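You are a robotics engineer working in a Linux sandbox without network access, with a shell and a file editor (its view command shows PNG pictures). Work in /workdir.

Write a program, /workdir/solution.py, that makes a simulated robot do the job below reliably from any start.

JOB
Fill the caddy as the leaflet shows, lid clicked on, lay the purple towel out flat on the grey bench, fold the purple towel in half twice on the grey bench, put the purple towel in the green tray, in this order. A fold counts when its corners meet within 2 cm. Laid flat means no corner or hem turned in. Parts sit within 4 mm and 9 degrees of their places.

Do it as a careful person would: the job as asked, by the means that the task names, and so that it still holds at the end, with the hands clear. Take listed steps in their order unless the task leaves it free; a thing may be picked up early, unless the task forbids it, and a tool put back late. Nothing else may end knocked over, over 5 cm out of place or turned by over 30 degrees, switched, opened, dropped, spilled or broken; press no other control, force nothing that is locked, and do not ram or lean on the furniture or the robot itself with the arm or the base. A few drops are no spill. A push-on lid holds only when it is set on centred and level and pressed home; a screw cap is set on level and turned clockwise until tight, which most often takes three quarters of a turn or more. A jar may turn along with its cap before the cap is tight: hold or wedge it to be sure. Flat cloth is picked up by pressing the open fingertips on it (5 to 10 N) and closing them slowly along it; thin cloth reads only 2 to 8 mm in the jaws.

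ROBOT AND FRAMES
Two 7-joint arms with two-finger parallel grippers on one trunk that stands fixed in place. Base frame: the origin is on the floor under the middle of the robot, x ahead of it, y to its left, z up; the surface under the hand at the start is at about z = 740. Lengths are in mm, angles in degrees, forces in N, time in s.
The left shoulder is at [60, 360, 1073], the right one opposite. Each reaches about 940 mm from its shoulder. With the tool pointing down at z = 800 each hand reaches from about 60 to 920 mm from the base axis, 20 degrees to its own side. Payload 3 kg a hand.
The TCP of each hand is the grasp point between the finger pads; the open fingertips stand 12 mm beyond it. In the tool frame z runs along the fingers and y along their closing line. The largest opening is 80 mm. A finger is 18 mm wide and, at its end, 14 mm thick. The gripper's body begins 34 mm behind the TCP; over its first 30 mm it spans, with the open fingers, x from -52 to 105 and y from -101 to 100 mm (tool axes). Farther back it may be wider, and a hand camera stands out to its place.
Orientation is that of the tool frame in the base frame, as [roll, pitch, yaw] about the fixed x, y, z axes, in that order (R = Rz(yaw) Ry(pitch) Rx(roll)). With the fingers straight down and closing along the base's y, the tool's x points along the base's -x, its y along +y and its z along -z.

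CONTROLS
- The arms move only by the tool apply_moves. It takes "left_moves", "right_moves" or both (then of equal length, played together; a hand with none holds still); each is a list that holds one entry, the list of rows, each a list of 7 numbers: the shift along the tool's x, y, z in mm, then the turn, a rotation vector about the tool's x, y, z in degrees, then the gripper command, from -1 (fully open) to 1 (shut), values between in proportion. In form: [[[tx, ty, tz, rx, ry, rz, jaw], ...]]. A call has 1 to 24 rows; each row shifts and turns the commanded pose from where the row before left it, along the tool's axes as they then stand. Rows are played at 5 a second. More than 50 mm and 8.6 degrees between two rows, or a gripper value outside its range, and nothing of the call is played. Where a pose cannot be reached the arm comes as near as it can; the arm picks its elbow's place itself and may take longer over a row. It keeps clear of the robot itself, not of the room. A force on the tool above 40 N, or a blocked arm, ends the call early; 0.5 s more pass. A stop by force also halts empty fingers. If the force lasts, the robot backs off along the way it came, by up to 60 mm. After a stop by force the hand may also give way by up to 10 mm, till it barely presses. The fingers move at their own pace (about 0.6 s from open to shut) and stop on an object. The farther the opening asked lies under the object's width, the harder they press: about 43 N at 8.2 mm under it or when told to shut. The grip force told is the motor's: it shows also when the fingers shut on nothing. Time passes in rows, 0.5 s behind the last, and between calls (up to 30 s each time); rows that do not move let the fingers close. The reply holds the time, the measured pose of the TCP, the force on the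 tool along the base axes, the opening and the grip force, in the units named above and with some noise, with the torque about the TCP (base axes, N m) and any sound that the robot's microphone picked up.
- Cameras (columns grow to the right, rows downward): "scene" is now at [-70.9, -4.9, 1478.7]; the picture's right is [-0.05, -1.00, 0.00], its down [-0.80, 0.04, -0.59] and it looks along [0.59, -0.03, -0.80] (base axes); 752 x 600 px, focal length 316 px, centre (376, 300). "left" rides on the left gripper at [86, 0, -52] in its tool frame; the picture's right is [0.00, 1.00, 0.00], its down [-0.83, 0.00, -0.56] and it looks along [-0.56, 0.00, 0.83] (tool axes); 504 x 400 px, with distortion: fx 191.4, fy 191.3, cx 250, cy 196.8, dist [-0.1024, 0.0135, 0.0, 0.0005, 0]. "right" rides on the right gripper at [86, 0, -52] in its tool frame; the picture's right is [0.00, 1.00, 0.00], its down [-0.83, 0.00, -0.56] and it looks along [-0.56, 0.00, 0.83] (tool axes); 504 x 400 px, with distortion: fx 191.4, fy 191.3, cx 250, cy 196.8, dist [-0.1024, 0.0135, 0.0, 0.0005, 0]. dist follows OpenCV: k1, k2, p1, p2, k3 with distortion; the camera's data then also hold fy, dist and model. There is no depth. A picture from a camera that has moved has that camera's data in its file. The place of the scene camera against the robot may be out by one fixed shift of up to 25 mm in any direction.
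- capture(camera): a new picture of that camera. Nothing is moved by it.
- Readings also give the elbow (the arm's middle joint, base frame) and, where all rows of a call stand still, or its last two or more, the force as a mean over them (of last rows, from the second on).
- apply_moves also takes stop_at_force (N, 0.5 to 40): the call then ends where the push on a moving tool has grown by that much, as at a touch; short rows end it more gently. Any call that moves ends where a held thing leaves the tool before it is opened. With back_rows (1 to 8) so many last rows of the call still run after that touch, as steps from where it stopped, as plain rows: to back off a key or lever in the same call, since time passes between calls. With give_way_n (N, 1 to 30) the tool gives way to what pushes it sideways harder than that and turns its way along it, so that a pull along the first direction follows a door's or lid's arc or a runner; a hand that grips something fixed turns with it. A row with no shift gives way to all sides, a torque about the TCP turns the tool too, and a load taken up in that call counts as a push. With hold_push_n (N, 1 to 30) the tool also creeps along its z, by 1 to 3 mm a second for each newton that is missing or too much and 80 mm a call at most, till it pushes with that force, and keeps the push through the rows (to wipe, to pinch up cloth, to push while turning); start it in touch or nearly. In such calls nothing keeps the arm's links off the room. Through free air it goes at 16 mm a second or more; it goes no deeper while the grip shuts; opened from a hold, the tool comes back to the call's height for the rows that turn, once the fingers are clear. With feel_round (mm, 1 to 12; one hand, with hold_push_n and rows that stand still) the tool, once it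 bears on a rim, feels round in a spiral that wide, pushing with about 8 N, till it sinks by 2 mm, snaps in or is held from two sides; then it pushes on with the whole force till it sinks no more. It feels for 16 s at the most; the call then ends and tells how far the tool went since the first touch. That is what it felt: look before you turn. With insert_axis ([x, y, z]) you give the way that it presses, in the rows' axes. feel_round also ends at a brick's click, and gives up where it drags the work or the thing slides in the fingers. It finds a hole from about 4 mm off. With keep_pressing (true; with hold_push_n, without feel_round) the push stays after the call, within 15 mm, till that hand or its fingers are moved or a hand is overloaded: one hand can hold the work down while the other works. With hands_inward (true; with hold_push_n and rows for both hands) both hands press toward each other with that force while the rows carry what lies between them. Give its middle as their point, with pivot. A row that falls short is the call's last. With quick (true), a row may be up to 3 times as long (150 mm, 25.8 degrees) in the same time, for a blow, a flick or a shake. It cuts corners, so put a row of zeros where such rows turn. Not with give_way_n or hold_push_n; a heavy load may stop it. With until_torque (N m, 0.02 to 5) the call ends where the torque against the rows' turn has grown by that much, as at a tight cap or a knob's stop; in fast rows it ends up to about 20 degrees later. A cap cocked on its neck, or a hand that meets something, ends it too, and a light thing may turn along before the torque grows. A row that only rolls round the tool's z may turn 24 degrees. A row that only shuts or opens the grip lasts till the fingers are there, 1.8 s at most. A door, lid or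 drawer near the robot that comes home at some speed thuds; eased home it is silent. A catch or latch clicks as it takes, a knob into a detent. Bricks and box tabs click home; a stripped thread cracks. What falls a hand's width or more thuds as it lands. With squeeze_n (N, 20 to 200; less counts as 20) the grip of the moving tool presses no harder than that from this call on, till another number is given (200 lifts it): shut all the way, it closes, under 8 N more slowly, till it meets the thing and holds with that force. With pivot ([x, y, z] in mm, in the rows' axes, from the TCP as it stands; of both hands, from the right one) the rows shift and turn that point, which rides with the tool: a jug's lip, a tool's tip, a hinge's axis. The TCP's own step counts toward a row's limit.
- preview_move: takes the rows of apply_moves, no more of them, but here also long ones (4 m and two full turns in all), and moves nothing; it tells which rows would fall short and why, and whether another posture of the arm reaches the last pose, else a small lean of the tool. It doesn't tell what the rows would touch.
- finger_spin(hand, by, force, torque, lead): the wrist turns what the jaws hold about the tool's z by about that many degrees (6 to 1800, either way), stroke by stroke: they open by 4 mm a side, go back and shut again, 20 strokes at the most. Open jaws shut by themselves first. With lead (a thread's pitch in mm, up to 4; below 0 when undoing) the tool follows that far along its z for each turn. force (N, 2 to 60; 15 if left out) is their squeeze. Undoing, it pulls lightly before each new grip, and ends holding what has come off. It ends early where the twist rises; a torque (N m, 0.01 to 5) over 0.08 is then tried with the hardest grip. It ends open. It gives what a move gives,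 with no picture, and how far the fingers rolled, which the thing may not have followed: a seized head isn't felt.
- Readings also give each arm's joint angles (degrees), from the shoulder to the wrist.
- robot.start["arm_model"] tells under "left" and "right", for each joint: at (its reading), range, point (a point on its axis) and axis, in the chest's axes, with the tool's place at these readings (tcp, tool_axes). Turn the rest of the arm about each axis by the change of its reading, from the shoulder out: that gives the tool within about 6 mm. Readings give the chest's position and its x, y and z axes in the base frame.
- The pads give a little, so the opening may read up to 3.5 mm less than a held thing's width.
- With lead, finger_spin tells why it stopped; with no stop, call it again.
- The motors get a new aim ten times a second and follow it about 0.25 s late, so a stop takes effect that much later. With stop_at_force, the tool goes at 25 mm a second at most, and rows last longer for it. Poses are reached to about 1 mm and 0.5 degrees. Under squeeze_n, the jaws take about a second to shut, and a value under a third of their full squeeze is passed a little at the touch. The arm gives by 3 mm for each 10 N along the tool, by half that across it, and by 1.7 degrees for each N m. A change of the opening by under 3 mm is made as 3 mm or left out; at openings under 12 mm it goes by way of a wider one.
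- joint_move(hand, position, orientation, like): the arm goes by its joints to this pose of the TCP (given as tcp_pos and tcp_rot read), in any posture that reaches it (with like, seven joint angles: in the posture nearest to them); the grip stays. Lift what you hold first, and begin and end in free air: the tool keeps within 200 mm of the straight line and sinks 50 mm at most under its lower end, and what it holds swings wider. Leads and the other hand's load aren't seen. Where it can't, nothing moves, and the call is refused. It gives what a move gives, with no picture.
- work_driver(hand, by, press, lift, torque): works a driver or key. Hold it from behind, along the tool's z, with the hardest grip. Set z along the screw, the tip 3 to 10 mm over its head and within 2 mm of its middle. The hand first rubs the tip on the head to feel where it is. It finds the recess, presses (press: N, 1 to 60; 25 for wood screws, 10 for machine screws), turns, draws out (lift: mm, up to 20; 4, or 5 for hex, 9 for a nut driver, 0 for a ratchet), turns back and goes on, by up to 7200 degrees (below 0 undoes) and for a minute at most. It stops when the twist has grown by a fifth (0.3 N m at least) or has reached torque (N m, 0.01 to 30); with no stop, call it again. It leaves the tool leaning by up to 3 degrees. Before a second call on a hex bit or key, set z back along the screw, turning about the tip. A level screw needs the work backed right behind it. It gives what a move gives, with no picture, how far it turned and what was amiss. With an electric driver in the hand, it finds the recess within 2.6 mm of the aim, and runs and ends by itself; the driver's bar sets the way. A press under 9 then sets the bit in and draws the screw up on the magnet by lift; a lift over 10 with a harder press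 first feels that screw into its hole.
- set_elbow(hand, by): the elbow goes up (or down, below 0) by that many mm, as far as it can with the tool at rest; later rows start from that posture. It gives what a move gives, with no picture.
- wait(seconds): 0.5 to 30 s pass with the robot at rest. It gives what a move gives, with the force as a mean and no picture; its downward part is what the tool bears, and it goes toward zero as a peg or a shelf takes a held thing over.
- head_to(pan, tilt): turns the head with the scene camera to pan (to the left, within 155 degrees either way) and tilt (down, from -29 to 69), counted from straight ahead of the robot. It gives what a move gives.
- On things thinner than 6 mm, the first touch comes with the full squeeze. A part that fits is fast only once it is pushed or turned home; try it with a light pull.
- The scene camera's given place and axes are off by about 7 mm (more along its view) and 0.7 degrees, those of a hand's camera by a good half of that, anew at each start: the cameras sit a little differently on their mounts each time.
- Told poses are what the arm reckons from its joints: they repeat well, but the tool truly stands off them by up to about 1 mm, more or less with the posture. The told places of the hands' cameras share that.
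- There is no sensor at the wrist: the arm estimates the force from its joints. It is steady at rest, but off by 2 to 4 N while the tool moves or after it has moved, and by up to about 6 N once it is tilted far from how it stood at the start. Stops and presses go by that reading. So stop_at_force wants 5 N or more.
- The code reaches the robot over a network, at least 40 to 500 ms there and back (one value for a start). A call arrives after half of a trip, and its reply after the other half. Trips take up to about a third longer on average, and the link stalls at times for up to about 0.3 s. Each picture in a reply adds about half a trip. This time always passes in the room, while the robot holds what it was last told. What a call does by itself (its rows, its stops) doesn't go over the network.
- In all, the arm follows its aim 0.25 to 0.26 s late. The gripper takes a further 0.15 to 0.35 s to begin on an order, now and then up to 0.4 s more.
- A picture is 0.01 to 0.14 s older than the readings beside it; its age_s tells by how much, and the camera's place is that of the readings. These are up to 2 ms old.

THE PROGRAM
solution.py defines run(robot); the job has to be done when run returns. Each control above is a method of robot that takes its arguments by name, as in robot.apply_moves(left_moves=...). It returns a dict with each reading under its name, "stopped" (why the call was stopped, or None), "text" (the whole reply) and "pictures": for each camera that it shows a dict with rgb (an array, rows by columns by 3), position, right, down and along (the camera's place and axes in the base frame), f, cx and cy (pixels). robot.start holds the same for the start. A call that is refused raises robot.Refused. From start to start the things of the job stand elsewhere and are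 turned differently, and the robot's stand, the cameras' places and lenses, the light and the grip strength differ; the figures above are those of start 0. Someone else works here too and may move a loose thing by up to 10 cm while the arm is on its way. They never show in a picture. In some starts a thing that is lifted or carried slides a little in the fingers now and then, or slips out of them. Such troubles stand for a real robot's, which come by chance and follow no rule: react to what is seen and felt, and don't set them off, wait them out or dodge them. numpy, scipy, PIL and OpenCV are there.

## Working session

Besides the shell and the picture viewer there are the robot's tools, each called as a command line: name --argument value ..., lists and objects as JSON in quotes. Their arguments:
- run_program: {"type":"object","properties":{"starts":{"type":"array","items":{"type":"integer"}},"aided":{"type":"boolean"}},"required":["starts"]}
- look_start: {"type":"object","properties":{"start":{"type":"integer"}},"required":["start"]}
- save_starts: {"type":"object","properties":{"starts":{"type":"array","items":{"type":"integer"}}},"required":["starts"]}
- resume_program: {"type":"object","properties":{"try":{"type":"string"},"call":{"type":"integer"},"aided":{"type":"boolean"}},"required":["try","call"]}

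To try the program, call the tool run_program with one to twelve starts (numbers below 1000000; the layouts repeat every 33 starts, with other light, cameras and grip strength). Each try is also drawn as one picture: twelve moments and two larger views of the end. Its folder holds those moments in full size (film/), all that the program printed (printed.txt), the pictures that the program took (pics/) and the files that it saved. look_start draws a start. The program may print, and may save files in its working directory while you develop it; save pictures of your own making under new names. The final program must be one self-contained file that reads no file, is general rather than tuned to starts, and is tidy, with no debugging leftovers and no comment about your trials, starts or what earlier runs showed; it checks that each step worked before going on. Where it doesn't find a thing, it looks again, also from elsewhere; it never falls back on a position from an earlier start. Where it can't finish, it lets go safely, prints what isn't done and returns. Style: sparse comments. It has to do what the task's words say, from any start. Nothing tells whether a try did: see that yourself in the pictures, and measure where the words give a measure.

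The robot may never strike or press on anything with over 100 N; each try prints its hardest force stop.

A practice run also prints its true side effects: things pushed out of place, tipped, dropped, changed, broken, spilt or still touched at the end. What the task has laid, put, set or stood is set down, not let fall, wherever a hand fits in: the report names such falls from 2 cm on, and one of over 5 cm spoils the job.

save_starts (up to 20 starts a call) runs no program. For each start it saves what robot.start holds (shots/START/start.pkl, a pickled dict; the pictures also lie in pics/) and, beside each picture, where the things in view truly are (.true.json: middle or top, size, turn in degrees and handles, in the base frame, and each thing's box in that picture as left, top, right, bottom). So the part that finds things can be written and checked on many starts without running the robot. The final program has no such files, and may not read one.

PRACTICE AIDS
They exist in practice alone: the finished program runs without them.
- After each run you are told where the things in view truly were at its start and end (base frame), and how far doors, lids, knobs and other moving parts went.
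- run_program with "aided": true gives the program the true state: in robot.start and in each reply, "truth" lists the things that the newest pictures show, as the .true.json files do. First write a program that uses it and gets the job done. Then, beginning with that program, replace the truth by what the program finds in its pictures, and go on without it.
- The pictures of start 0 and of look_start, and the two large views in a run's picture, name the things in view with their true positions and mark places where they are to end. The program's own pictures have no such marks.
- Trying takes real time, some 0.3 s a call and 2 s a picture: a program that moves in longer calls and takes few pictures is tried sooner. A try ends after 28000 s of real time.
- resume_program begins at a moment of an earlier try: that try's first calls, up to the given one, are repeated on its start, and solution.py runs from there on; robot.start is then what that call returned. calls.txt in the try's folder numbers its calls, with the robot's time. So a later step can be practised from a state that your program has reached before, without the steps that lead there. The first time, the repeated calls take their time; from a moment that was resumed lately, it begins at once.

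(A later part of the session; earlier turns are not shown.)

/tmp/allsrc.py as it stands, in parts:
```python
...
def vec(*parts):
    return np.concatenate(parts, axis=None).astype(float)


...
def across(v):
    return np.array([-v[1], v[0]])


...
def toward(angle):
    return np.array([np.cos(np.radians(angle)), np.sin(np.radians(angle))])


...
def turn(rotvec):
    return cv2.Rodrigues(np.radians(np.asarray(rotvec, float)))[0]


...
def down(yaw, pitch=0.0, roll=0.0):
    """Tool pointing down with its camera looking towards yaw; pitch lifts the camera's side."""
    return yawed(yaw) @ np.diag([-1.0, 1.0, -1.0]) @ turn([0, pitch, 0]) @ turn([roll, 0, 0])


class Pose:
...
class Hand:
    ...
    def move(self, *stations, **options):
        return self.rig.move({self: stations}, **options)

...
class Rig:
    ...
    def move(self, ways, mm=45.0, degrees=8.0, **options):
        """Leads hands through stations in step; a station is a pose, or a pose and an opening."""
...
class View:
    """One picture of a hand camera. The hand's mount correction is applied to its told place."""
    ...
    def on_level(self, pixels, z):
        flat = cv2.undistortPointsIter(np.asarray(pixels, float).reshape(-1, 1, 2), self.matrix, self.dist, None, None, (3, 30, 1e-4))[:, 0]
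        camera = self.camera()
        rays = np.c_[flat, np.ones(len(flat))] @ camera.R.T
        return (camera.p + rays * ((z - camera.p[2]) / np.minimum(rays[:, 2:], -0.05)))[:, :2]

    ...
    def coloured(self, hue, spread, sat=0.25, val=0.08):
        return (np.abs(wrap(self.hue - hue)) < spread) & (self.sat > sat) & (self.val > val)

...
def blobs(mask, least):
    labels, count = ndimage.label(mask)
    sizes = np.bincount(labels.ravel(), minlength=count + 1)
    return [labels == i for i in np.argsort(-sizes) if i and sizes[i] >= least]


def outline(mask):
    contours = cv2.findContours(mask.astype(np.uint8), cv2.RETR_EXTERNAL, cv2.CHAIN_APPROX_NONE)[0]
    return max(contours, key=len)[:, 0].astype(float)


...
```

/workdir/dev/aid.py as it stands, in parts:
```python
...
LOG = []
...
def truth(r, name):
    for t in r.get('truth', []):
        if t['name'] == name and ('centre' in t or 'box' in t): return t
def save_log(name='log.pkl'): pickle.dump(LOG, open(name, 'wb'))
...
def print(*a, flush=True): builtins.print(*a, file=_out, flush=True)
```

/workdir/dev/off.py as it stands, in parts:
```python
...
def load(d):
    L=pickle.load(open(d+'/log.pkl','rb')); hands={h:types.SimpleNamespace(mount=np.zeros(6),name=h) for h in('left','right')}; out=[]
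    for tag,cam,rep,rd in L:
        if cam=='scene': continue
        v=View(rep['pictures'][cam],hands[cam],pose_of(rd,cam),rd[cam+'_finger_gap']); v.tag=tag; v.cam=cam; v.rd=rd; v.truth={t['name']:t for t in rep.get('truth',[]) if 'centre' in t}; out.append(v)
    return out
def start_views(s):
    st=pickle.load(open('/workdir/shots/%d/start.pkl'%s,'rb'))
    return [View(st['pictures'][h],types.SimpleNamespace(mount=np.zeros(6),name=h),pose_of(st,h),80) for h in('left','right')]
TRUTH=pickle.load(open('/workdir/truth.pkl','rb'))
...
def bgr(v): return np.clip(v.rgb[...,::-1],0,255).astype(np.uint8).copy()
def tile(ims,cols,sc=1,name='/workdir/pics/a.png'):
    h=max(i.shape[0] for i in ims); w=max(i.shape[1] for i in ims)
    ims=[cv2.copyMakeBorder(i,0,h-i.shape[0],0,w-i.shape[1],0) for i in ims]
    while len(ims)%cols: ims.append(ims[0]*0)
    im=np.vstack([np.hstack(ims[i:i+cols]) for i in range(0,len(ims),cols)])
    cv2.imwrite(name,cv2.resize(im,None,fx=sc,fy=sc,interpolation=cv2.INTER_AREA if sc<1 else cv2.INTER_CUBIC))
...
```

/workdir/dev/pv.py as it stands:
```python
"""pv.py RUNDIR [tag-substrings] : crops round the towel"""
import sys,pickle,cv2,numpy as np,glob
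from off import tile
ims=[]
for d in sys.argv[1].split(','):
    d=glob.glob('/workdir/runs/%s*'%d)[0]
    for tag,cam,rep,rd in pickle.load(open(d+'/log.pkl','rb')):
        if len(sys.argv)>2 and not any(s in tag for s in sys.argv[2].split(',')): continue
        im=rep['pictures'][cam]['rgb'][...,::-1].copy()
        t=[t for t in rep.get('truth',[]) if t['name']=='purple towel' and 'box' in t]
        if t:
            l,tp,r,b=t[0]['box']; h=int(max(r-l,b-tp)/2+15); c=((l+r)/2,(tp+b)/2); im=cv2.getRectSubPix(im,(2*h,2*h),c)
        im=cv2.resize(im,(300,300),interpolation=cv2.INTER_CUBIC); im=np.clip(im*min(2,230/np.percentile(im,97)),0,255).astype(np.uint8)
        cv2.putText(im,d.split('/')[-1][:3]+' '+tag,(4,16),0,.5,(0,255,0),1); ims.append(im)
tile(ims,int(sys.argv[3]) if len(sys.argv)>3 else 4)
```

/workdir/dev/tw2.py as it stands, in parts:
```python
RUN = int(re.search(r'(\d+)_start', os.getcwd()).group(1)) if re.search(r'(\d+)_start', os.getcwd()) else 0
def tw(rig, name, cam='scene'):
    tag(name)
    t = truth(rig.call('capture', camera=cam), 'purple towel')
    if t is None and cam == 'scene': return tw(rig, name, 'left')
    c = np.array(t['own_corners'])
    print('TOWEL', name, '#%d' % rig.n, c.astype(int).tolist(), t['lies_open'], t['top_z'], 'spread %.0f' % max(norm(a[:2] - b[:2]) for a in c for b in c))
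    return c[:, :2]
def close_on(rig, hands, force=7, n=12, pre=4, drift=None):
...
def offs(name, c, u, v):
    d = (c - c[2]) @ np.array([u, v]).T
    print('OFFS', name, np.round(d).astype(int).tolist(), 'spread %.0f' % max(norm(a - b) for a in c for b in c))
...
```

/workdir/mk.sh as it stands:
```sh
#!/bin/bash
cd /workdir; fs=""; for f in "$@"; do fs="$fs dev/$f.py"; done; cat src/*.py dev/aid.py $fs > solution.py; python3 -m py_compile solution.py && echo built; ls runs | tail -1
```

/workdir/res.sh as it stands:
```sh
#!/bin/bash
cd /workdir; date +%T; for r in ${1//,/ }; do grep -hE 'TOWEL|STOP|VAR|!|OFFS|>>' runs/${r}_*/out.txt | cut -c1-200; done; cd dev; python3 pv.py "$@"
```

```bash
cd /workdir; python3 - <<'E'
import pickle,numpy as np
T=pickle.load(open('/workdir/truth.pkl','rb'))
for s in range(16,33):
    t=T[s]; tr=t.get('green tray'); b=t['wooden caddy']['centre']
    if not tr: print(s,[k for k in t if 'tray' in k], t.get('green tray_top')); continue
    c=np.array(tr['centre'][:2]); a=np.radians(tr['yaw']); R=np.array([[np.cos(a),-np.sin(a)],[np.sin(a),np.cos(a)]])
    k=c+np.array([[1,1],[1,-1],[-1,-1],[-1,1]])*[105,125]@R.T
    print(s,(c-[0,b[1]+305]).round(),tr['yaw'],'near y',round(k[:,1].min()-b[1]-305), end=' ;; ')
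print(set(k for s in T for k in T[s]))
E
cat >> dev/tw2.py <<'E'
def silhouette(rig, hand, z=755):
    v = View(LOG[-1][2]['pictures'][hand.name], hand, hand.pose, hand.gap)
    return v.on_level(outline(blobs(v.coloured(268, 22, 0.17), 200)[0]), z)
E
cat > dev/g1.py <<'E'
def run(robot):
    rig = Rig(robot); L, R = rig.left, rig.right; k = RUN - 32
    inset, o, lift, r = [(25, 70, 800, 0), (18, 60, 792, 20), (40, 70, 800, 0)][k]
    print('VAR', inset, o, lift, r)
    try:
        c = tw(rig, 'start', 'left'); e = silhouette(rig, L); w = np.array([0, 1.]); n = across(w)
        mid = ((e @ n).max() + (e @ n).min()) / 2
        p = w * (e @ w)[np.abs(e @ n - mid) < 12].max() + n * mid; print('VAR', p)
        def P(q, z, yaw=0, r=0, o=0): return (Pose(vec(q, z), turn(vec(across(toward(90 + yaw)) * r, 0)) @ down(yaw)), o)
        g = p - inset * w
        L.move(P(g, 860, 0, r, o), P(g, 774, 0, r, o))
        close_on(rig, [L], force=8, n=14); print('VAR gap', L.gap)
        offs('pinched', tw(rig, 'pinched', 'left'), -n, w)
        T = np.array([441., 337]); a = 17; w3 = toward(90 + a)
        L.move(P(g - 5 * w, lift, 0, r), P(T - 105 * w3, lift, a, r), P(T + 20 * w3, lift, a, r), P(T + 45 * w3, lift - 10, a, r), P(T + 48 * w3, 776, a, r), mm=18)
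        offs('dragged', tw(rig, 'dragged'), -across(w3), w3)
        L.move(P(T + 48 * w3, 778, a, r, 45), P(T + 48 * w3, 778, a, r, 45), P(T + 48 * w3, 850, a, r, 45), mm=25)
        L.move(Pose(vec(T + [55, 0], 930), down(0, 20)))
        offs('tray', tw(rig, 'tray', 'left'), -across(w3), w3)
    finally:
        save_log()
E
./mk.sh tw2 g1
```

```text
16 ['green tray_top'] {'name': 'green tray', 'top': [457.0, 389.0, 744.0], 'size': [204.0, 244.0], 'yaw': -75.0}
17 [476. 330.] -108.0 near y 192 ;; 18 [469. 283.] -71.0 near y 143 ;; 19 [470. 303.] -112.0 near y 159 ;; 20 [455. 277.] -58.0 near y 122 ;; 21 [454. 312.] -115.0 near y 164 ;; 22 [416. 306.] -88.0 near y 197 ;; 23 [498. 343.] -85.0 near y 228 ;; 24 [428. 338.] -92.0 near y 229 ;; 25 [456. 304.] -101.0 near y 177 ;; 26 ['green tray_top'] {'name': 'green tray', 'top': [437.0, 401.0, 744.0], 'size': [204.0, 244.0], 'yaw': -81.0}
27 [430. 326.] -89.0 near y 219 ;; 28 [433. 326.] -73.0 near y 189 ;; 29 [525. 275.] -92.0 near y 166 ;; 30 [523. 283.] -88.0 near y 174 ;; 31 [442. 280.] -102.0 near y 151 ;; 32 [491. 296.] -78.0 near y 167 ;; {'cream jar lid', 'pink t-shirt', 'caddy work board', 'sanding block', 'cuticle stick', 'caddy leaflet', 'grey bench_top', 'hand cream jar', 'dotting pen', 'green tray_top', 'dusting brush', 'nail oil bottle', 'wooden caddy', 'laundry bin', 'green tray', 'nail file', 'purple towel'}
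built
031_start211
```

resume_program --try "runs/031_start211" --call 31 --aided true

```text
start 211: the program ran to its end; ended at 114 s after 10 calls; force stops 0; side effects: none; picture: runs/032_start211/film.png
truly, at the start (base frame, mm): hand cream jar middle [453.0, -173.0, 765.0], turned -90.0 degrees; nail oil bottle middle [373.0, -287.0, 781.0], turned 59.0 degrees; sanding block middle [327.0, -433.0, 752.0], turned -169.0 degrees; nail file middle [316.0, -275.0, 805.0], turned -90.0 degrees; cuticle stick middle [317.0, -312.0, 805.0], turned -90.0 degrees; dotting pen middle [318.0, -352.0, 806.0], turned -90.0 degrees; dusting brush middle [400.0, -344.0, 787.0], turned 45.0 degrees; cream jar lid middle [373.0, -170.0, 754.0], turned -9.0 degrees; purple towel middle [444.0, 48.0, 754.0], its own corners [[460.0, 60.0, 743.0], [557.0, -28.0, 746.0], [390.0, -109.0, 743.0], [325.0, 146.0, 743.0]], 48% lying open; grey bench top [648.0, 52.0, 740.0], turned -90.0 degrees; green tray top [441.0, 337.0, 744.0], turned -73.0 degrees; wooden caddy middle [558.0, -253.0, 762.0], turned -90.0 degrees; caddy work board middle [453.0, -253.0, 755.0], turned -90.0 degrees; caddy leaflet middle [769.0, -17.0, 873.0], turned -84.0 degrees; green tray middle [441.0, 337.0, 749.0], turned -73.0 degrees; laundry bin middle [805.0, -369.0, 770.0], turned -88.0 degrees
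truly, at the end (base frame, mm): hand cream jar middle [453.0, -173.0, 765.0], turned -90.0 degrees; nail oil bottle middle [373.0, -287.0, 781.0], turned 59.0 degrees; sanding block middle [327.0, -433.0, 752.0], turned -169.0 degrees; nail file middle [316.0, -275.0, 805.0], turned -90.0 degrees; cuticle stick middle [317.0, -312.0, 805.0], turned -90.0 degrees; dotting pen middle [318.0, -352.0, 806.0], turned -90.0 degrees; dusting brush middle [400.0, -344.0, 787.0], turned 45.0 degrees; cream jar lid middle [373.0, -170.0, 754.0], turned -9.0 degrees; purple towel middle [442.0, 353.0, 758.0], its own corners [[386.0, 277.0, 767.0], [397.0, 267.0, 747.0], [385.0, 262.0, 748.0], [386.0, 259.0, 758.0]], 26% lying open; grey bench top [648.0, 52.0, 740.0], turned -90.0 degrees; green tray top [441.0, 337.0, 744.0], turned -73.0 degrees; green tray middle [441.0, 337.0, 749.0], turned -73.0 degrees; caddy work board middle [453.0, -253.0, 755.0], turned -90.0 degrees; wooden caddy middle [558.0, -253.0, 762.0], turned -90.0 degrees; pink t-shirt middle [762.0, 486.0, 775.0], its own corners (two of the hem, then the upper outer ends) [[786.0, 426.0, 741.0], [739.0, 476.0, 741.0], [772.0, 593.0, 741.0], [800.0, 510.0, 741.0]], the middle of its top edge [783.0, 502.0, 817.0], 17% lying open
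```

resume_program --try "runs/031_start211" --call 31 --aided true

```text
start 211: the program ran to its end; ended at 111 s after 11 calls; force stops 0; side effects: none; picture: runs/033_start211/film.png
truly, at the start (base frame, mm): hand cream jar middle [453.0, -173.0, 765.0], turned -90.0 degrees; nail oil bottle middle [373.0, -287.0, 781.0], turned 59.0 degrees; sanding block middle [327.0, -433.0, 752.0], turned -169.0 degrees; nail file middle [316.0, -275.0, 805.0], turned -90.0 degrees; cuticle stick middle [317.0, -312.0, 805.0], turned -90.0 degrees; dotting pen middle [318.0, -352.0, 806.0], turned -90.0 degrees; dusting brush middle [400.0, -344.0, 787.0], turned 45.0 degrees; cream jar lid middle [373.0, -170.0, 754.0], turned -9.0 degrees; purple towel middle [444.0, 48.0, 754.0], its own corners [[460.0, 60.0, 743.0], [557.0, -28.0, 746.0], [390.0, -109.0, 743.0], [325.0, 146.0, 743.0]], 48% lying open; grey bench top [648.0, 52.0, 740.0], turned -90.0 degrees; green tray top [441.0, 337.0, 744.0], turned -73.0 degrees; wooden caddy middle [558.0, -253.0, 762.0], turned -90.0 degrees; caddy work board middle [453.0, -253.0, 755.0], turned -90.0 degrees; caddy leaflet middle [769.0, -17.0, 873.0], turned -84.0 degrees; green tray middle [441.0, 337.0, 749.0], turned -73.0 degrees; laundry bin middle [805.0, -369.0, 770.0], turned -88.0 degrees
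truly, at the end (base frame, mm): hand cream jar middle [453.0, -173.0, 765.0], turned -90.0 degrees; nail oil bottle middle [373.0, -287.0, 781.0], turned 59.0 degrees; sanding block middle [327.0, -433.0, 752.0], turned -169.0 degrees; nail file middle [316.0, -275.0, 805.0], turned -90.0 degrees; cuticle stick middle [317.0, -312.0, 805.0], turned -90.0 degrees; dotting pen middle [318.0, -352.0, 806.0], turned -90.0 degrees; dusting brush middle [400.0, -344.0, 787.0], turned 45.0 degrees; cream jar lid middle [373.0, -170.0, 754.0], turned -9.0 degrees; purple towel middle [443.0, 341.0, 756.0], its own corners [[387.0, 269.0, 766.0], [396.0, 254.0, 747.0], [385.0, 250.0, 748.0], [391.0, 245.0, 759.0]], 27% lying open; grey bench top [648.0, 52.0, 740.0], turned -90.0 degrees; green tray top [441.0, 337.0, 744.0], turned -73.0 degrees; green tray middle [441.0, 337.0, 749.0], turned -73.0 degrees; caddy work board middle [453.0, -253.0, 755.0], turned -90.0 degrees; wooden caddy middle [558.0, -253.0, 762.0], turned -90.0 degrees; pink t-shirt middle [762.0, 486.0, 775.0], its own corners (two of the hem, then the upper outer ends) [[786.0, 426.0, 741.0], [739.0, 476.0, 741.0], [772.0, 593.0, 741.0], [800.0, 510.0, 741.0]], the middle of its top edge [783.0, 502.0, 817.0], 17% lying open
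```

resume_program --try "runs/031_start211" --call 31 --aided true

```text
start 211: the program ran to its end; ended at 115 s after 10 calls; force stops 0; side effects: none; picture: runs/034_start211/film.png
truly, at the start (base frame, mm): hand cream jar middle [453.0, -173.0, 765.0], turned -90.0 degrees; nail oil bottle middle [373.0, -287.0, 781.0], turned 59.0 degrees; sanding block middle [327.0, -433.0, 752.0], turned -169.0 degrees; nail file middle [316.0, -275.0, 805.0], turned -90.0 degrees; cuticle stick middle [317.0, -312.0, 805.0], turned -90.0 degrees; dotting pen middle [318.0, -352.0, 806.0], turned -90.0 degrees; dusting brush middle [400.0, -344.0, 787.0], turned 45.0 degrees; cream jar lid middle [373.0, -170.0, 754.0], turned -9.0 degrees; purple towel middle [444.0, 48.0, 754.0], its own corners [[460.0, 60.0, 743.0], [557.0, -28.0, 746.0], [390.0, -109.0, 743.0], [325.0, 146.0, 743.0]], 48% lying open; grey bench top [648.0, 52.0, 740.0], turned -90.0 degrees; green tray top [441.0, 337.0, 744.0], turned -73.0 degrees; wooden caddy middle [558.0, -253.0, 762.0], turned -90.0 degrees; caddy work board middle [453.0, -253.0, 755.0], turned -90.0 degrees; caddy leaflet middle [769.0, -17.0, 873.0], turned -84.0 degrees; green tray middle [441.0, 337.0, 749.0], turned -73.0 degrees; laundry bin middle [805.0, -369.0, 770.0], turned -88.0 degrees
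truly, at the end (base frame, mm): hand cream jar middle [453.0, -173.0, 765.0], turned -90.0 degrees; nail oil bottle middle [373.0, -287.0, 781.0], turned 59.0 degrees; sanding block middle [327.0, -433.0, 752.0], turned -169.0 degrees; nail file middle [316.0, -275.0, 805.0], turned -90.0 degrees; cuticle stick middle [317.0, -312.0, 805.0], turned -90.0 degrees; dotting pen middle [318.0, -352.0, 806.0], turned -90.0 degrees; dusting brush middle [400.0, -344.0, 787.0], turned 45.0 degrees; cream jar lid middle [373.0, -170.0, 754.0], turned -9.0 degrees; purple towel middle [434.0, 365.0, 759.0], its own corners [[374.0, 298.0, 766.0], [378.0, 288.0, 747.0], [367.0, 284.0, 749.0], [368.0, 281.0, 759.0]], 25% lying open; grey bench top [648.0, 52.0, 740.0], turned -90.0 degrees; green tray top [441.0, 337.0, 744.0], turned -73.0 degrees; green tray middle [441.0, 337.0, 749.0], turned -73.0 degrees; caddy work board middle [453.0, -253.0, 755.0], turned -90.0 degrees; wooden caddy middle [558.0, -253.0, 762.0], turned -90.0 degrees; pink t-shirt middle [762.0, 486.0, 775.0], its own corners (two of the hem, then the upper outer ends) [[786.0, 426.0, 741.0], [739.0, 476.0, 741.0], [772.0, 593.0, 741.0], [800.0, 510.0, 741.0]], the middle of its top edge [783.0, 502.0, 817.0], 17% lying open
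```

```bash
cd /workdir; ./res.sh 032,033,034 pinch,drag,tray 3
```

```text
22:26:00
VAR 25 70 800 0
TOWEL start #1 [[326, -96, 763], [327, -99, 743], [316, -102, 746], [316, -109, 755]] 0.27 783.0 spread 16
VAR [398.30910194  32.77330452]
VAR gap 14.5
TOWEL pinched #4 [[329, -72, 765], [330, -77, 743], [319, -80, 746], [319, -87, 754]] 0.22 785.0 spread 18
OFFS pinched [[10, 8], [11, 3], [0, 0], [0, -7]] spread 18
TOWEL dragged #7 [[382, 290, 768], [393, 279, 747], [381, 275, 748], [381, 272, 758]] 0.21 795.0 spread 18
OFFS dragged [[5, 14], [13, 0], [0, 0], [-1, -3]] spread 18
TOWEL tray #10 [[386, 277, 767], [397, 267, 747], [385, 262, 748], [386, 259, 758]] 0.26 782.0 spread 18
OFFS tray [[5, 14], [13, 1], [0, 0], [0, -3]] spread 18
VAR 18 60 792 20
TOWEL start #1 [[326, -96, 763], [327, -99, 743], [316, -102, 746], [316, -109, 755]] 0.27 783.0 spread 16
VAR [398.37136844  32.69099367]
#3 start apply {'hold_push_n': 8} t=95.9 STOP | l p[399.2, 10.5, 761.7] f[-2, 1, 3] gap 17.5 gf 2 q[58, 28, -7, 134, 85, 16, -32] e177 real 16
   ! stopped in row 14 (left hand): the held thing left the tool
VAR gap 10.0
TOWEL pinched #5 [[328, -87, 764], [328, -97, 743], [317, -100, 746], [317, -107, 754]] 0.24 781.0 spread 23
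OFFS pinched [[11, 13], [11, 3], [0, 0], [0, -7]] spread 23
TOWEL dragged #8 [[387, 270, 766], [396, 254, 747], [384, 250, 749], [390, 245, 759]] 0.25 792.0 spread 25
OFFS dragged [[9, 18], [13, 0], [0, 0], [4, -7]] spread 25
TOWEL tray #11 [[387, 269, 766], [396, 254, 747], [385, 250, 748], [391, 245, 759]] 0.27 779.0 spread 24
OFFS tray [[7, 18], [12, 1], [0, 0], [4, -7]] spread 24
VAR 40 70 800 0
TOWEL start #1 [[326, -96, 763], [327, -99, 743], [316, -102, 746], [316, -109, 755]] 0.27 783.0 spread 16
VAR [398.37136844  32.69099367]
VAR gap 16.8
TOWEL pinched #4 [[335, -79, 763], [331, -85, 743], [321, -89, 746], [323, -94, 755]] 0.2 785.0 spread 19
OFFS pinched [[14, 10], [10, 4], [0, 0], [2, -5]] spread 19
TOWEL dragged #7 [[377, 305, 766], [380, 296, 747], [370, 291, 749], [371, 289, 759]] 0.19 795.0 spread 17
OFFS dragged [[11, 11], [11, 2], [0, 0], [0, -2]] spread 17
TOWEL tray #10 [[374, 298, 766], [378, 288, 747], [367, 284, 749], [368, 281, 759]] 0.25 784.0 spread 18
OFFS tray [[11, 11], [12, 1], [0, 0], [0, -3]] spread 18
```

View /workdir/pics/a.png

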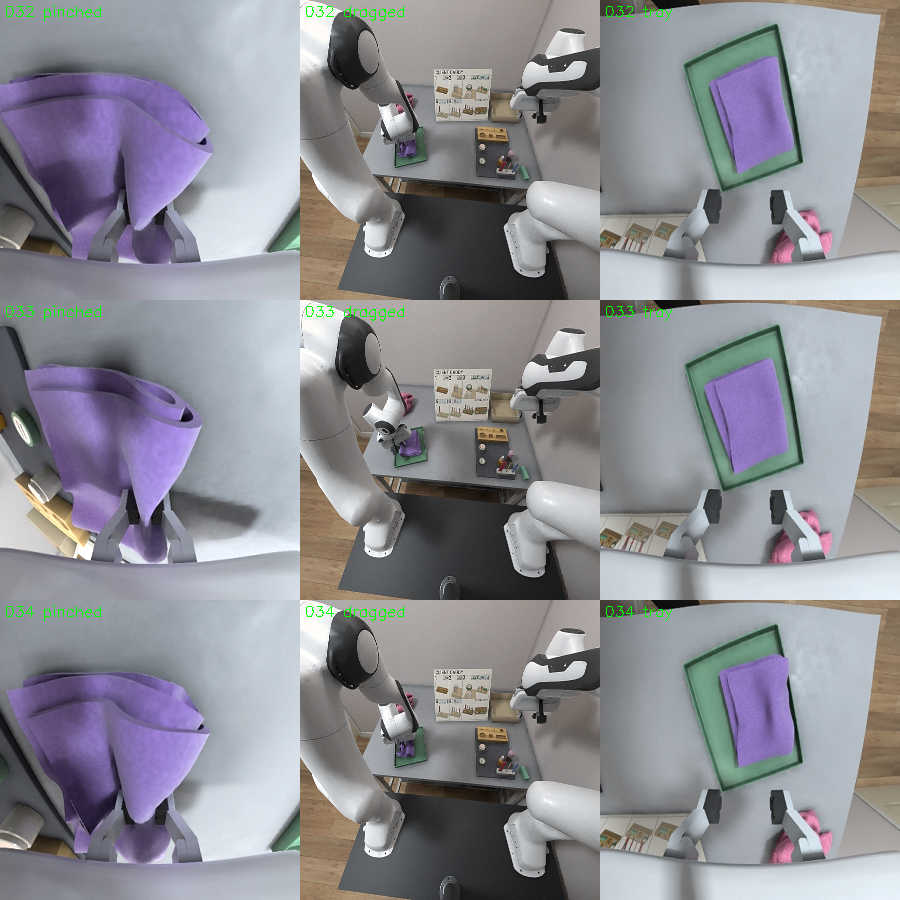

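```bash
cd /workdir/dev; python3 - <<'E'
from off import *
ims=[]
for s in (15,3,7):
    st=pickle.load(open('/workdir/shots/%d/start.pkl'%s,'rb'))
    im=st['pictures']['scene']['rgb'][...,::-1][100:400,190:570]; ims.append(cv2.resize(im,(504,400),interpolation=cv2.INTER_CUBIC))
for s in (15,3,7):
    ims.append(bgr(start_views(s)[0]))
tile(ims,3)
print(TRUTH[15]['caddy leaflet'])
E
```

```text
{'name': 'caddy leaflet', 'centre': [750.0, -82.0, 873.0], 'size': [420.0, 193.0, 265.0], 'yaw': -88.0, 'tilt': 0, 'foot_top_z': [740.0, 1005.0], 'box': [168, 51, 364, 262]}
```

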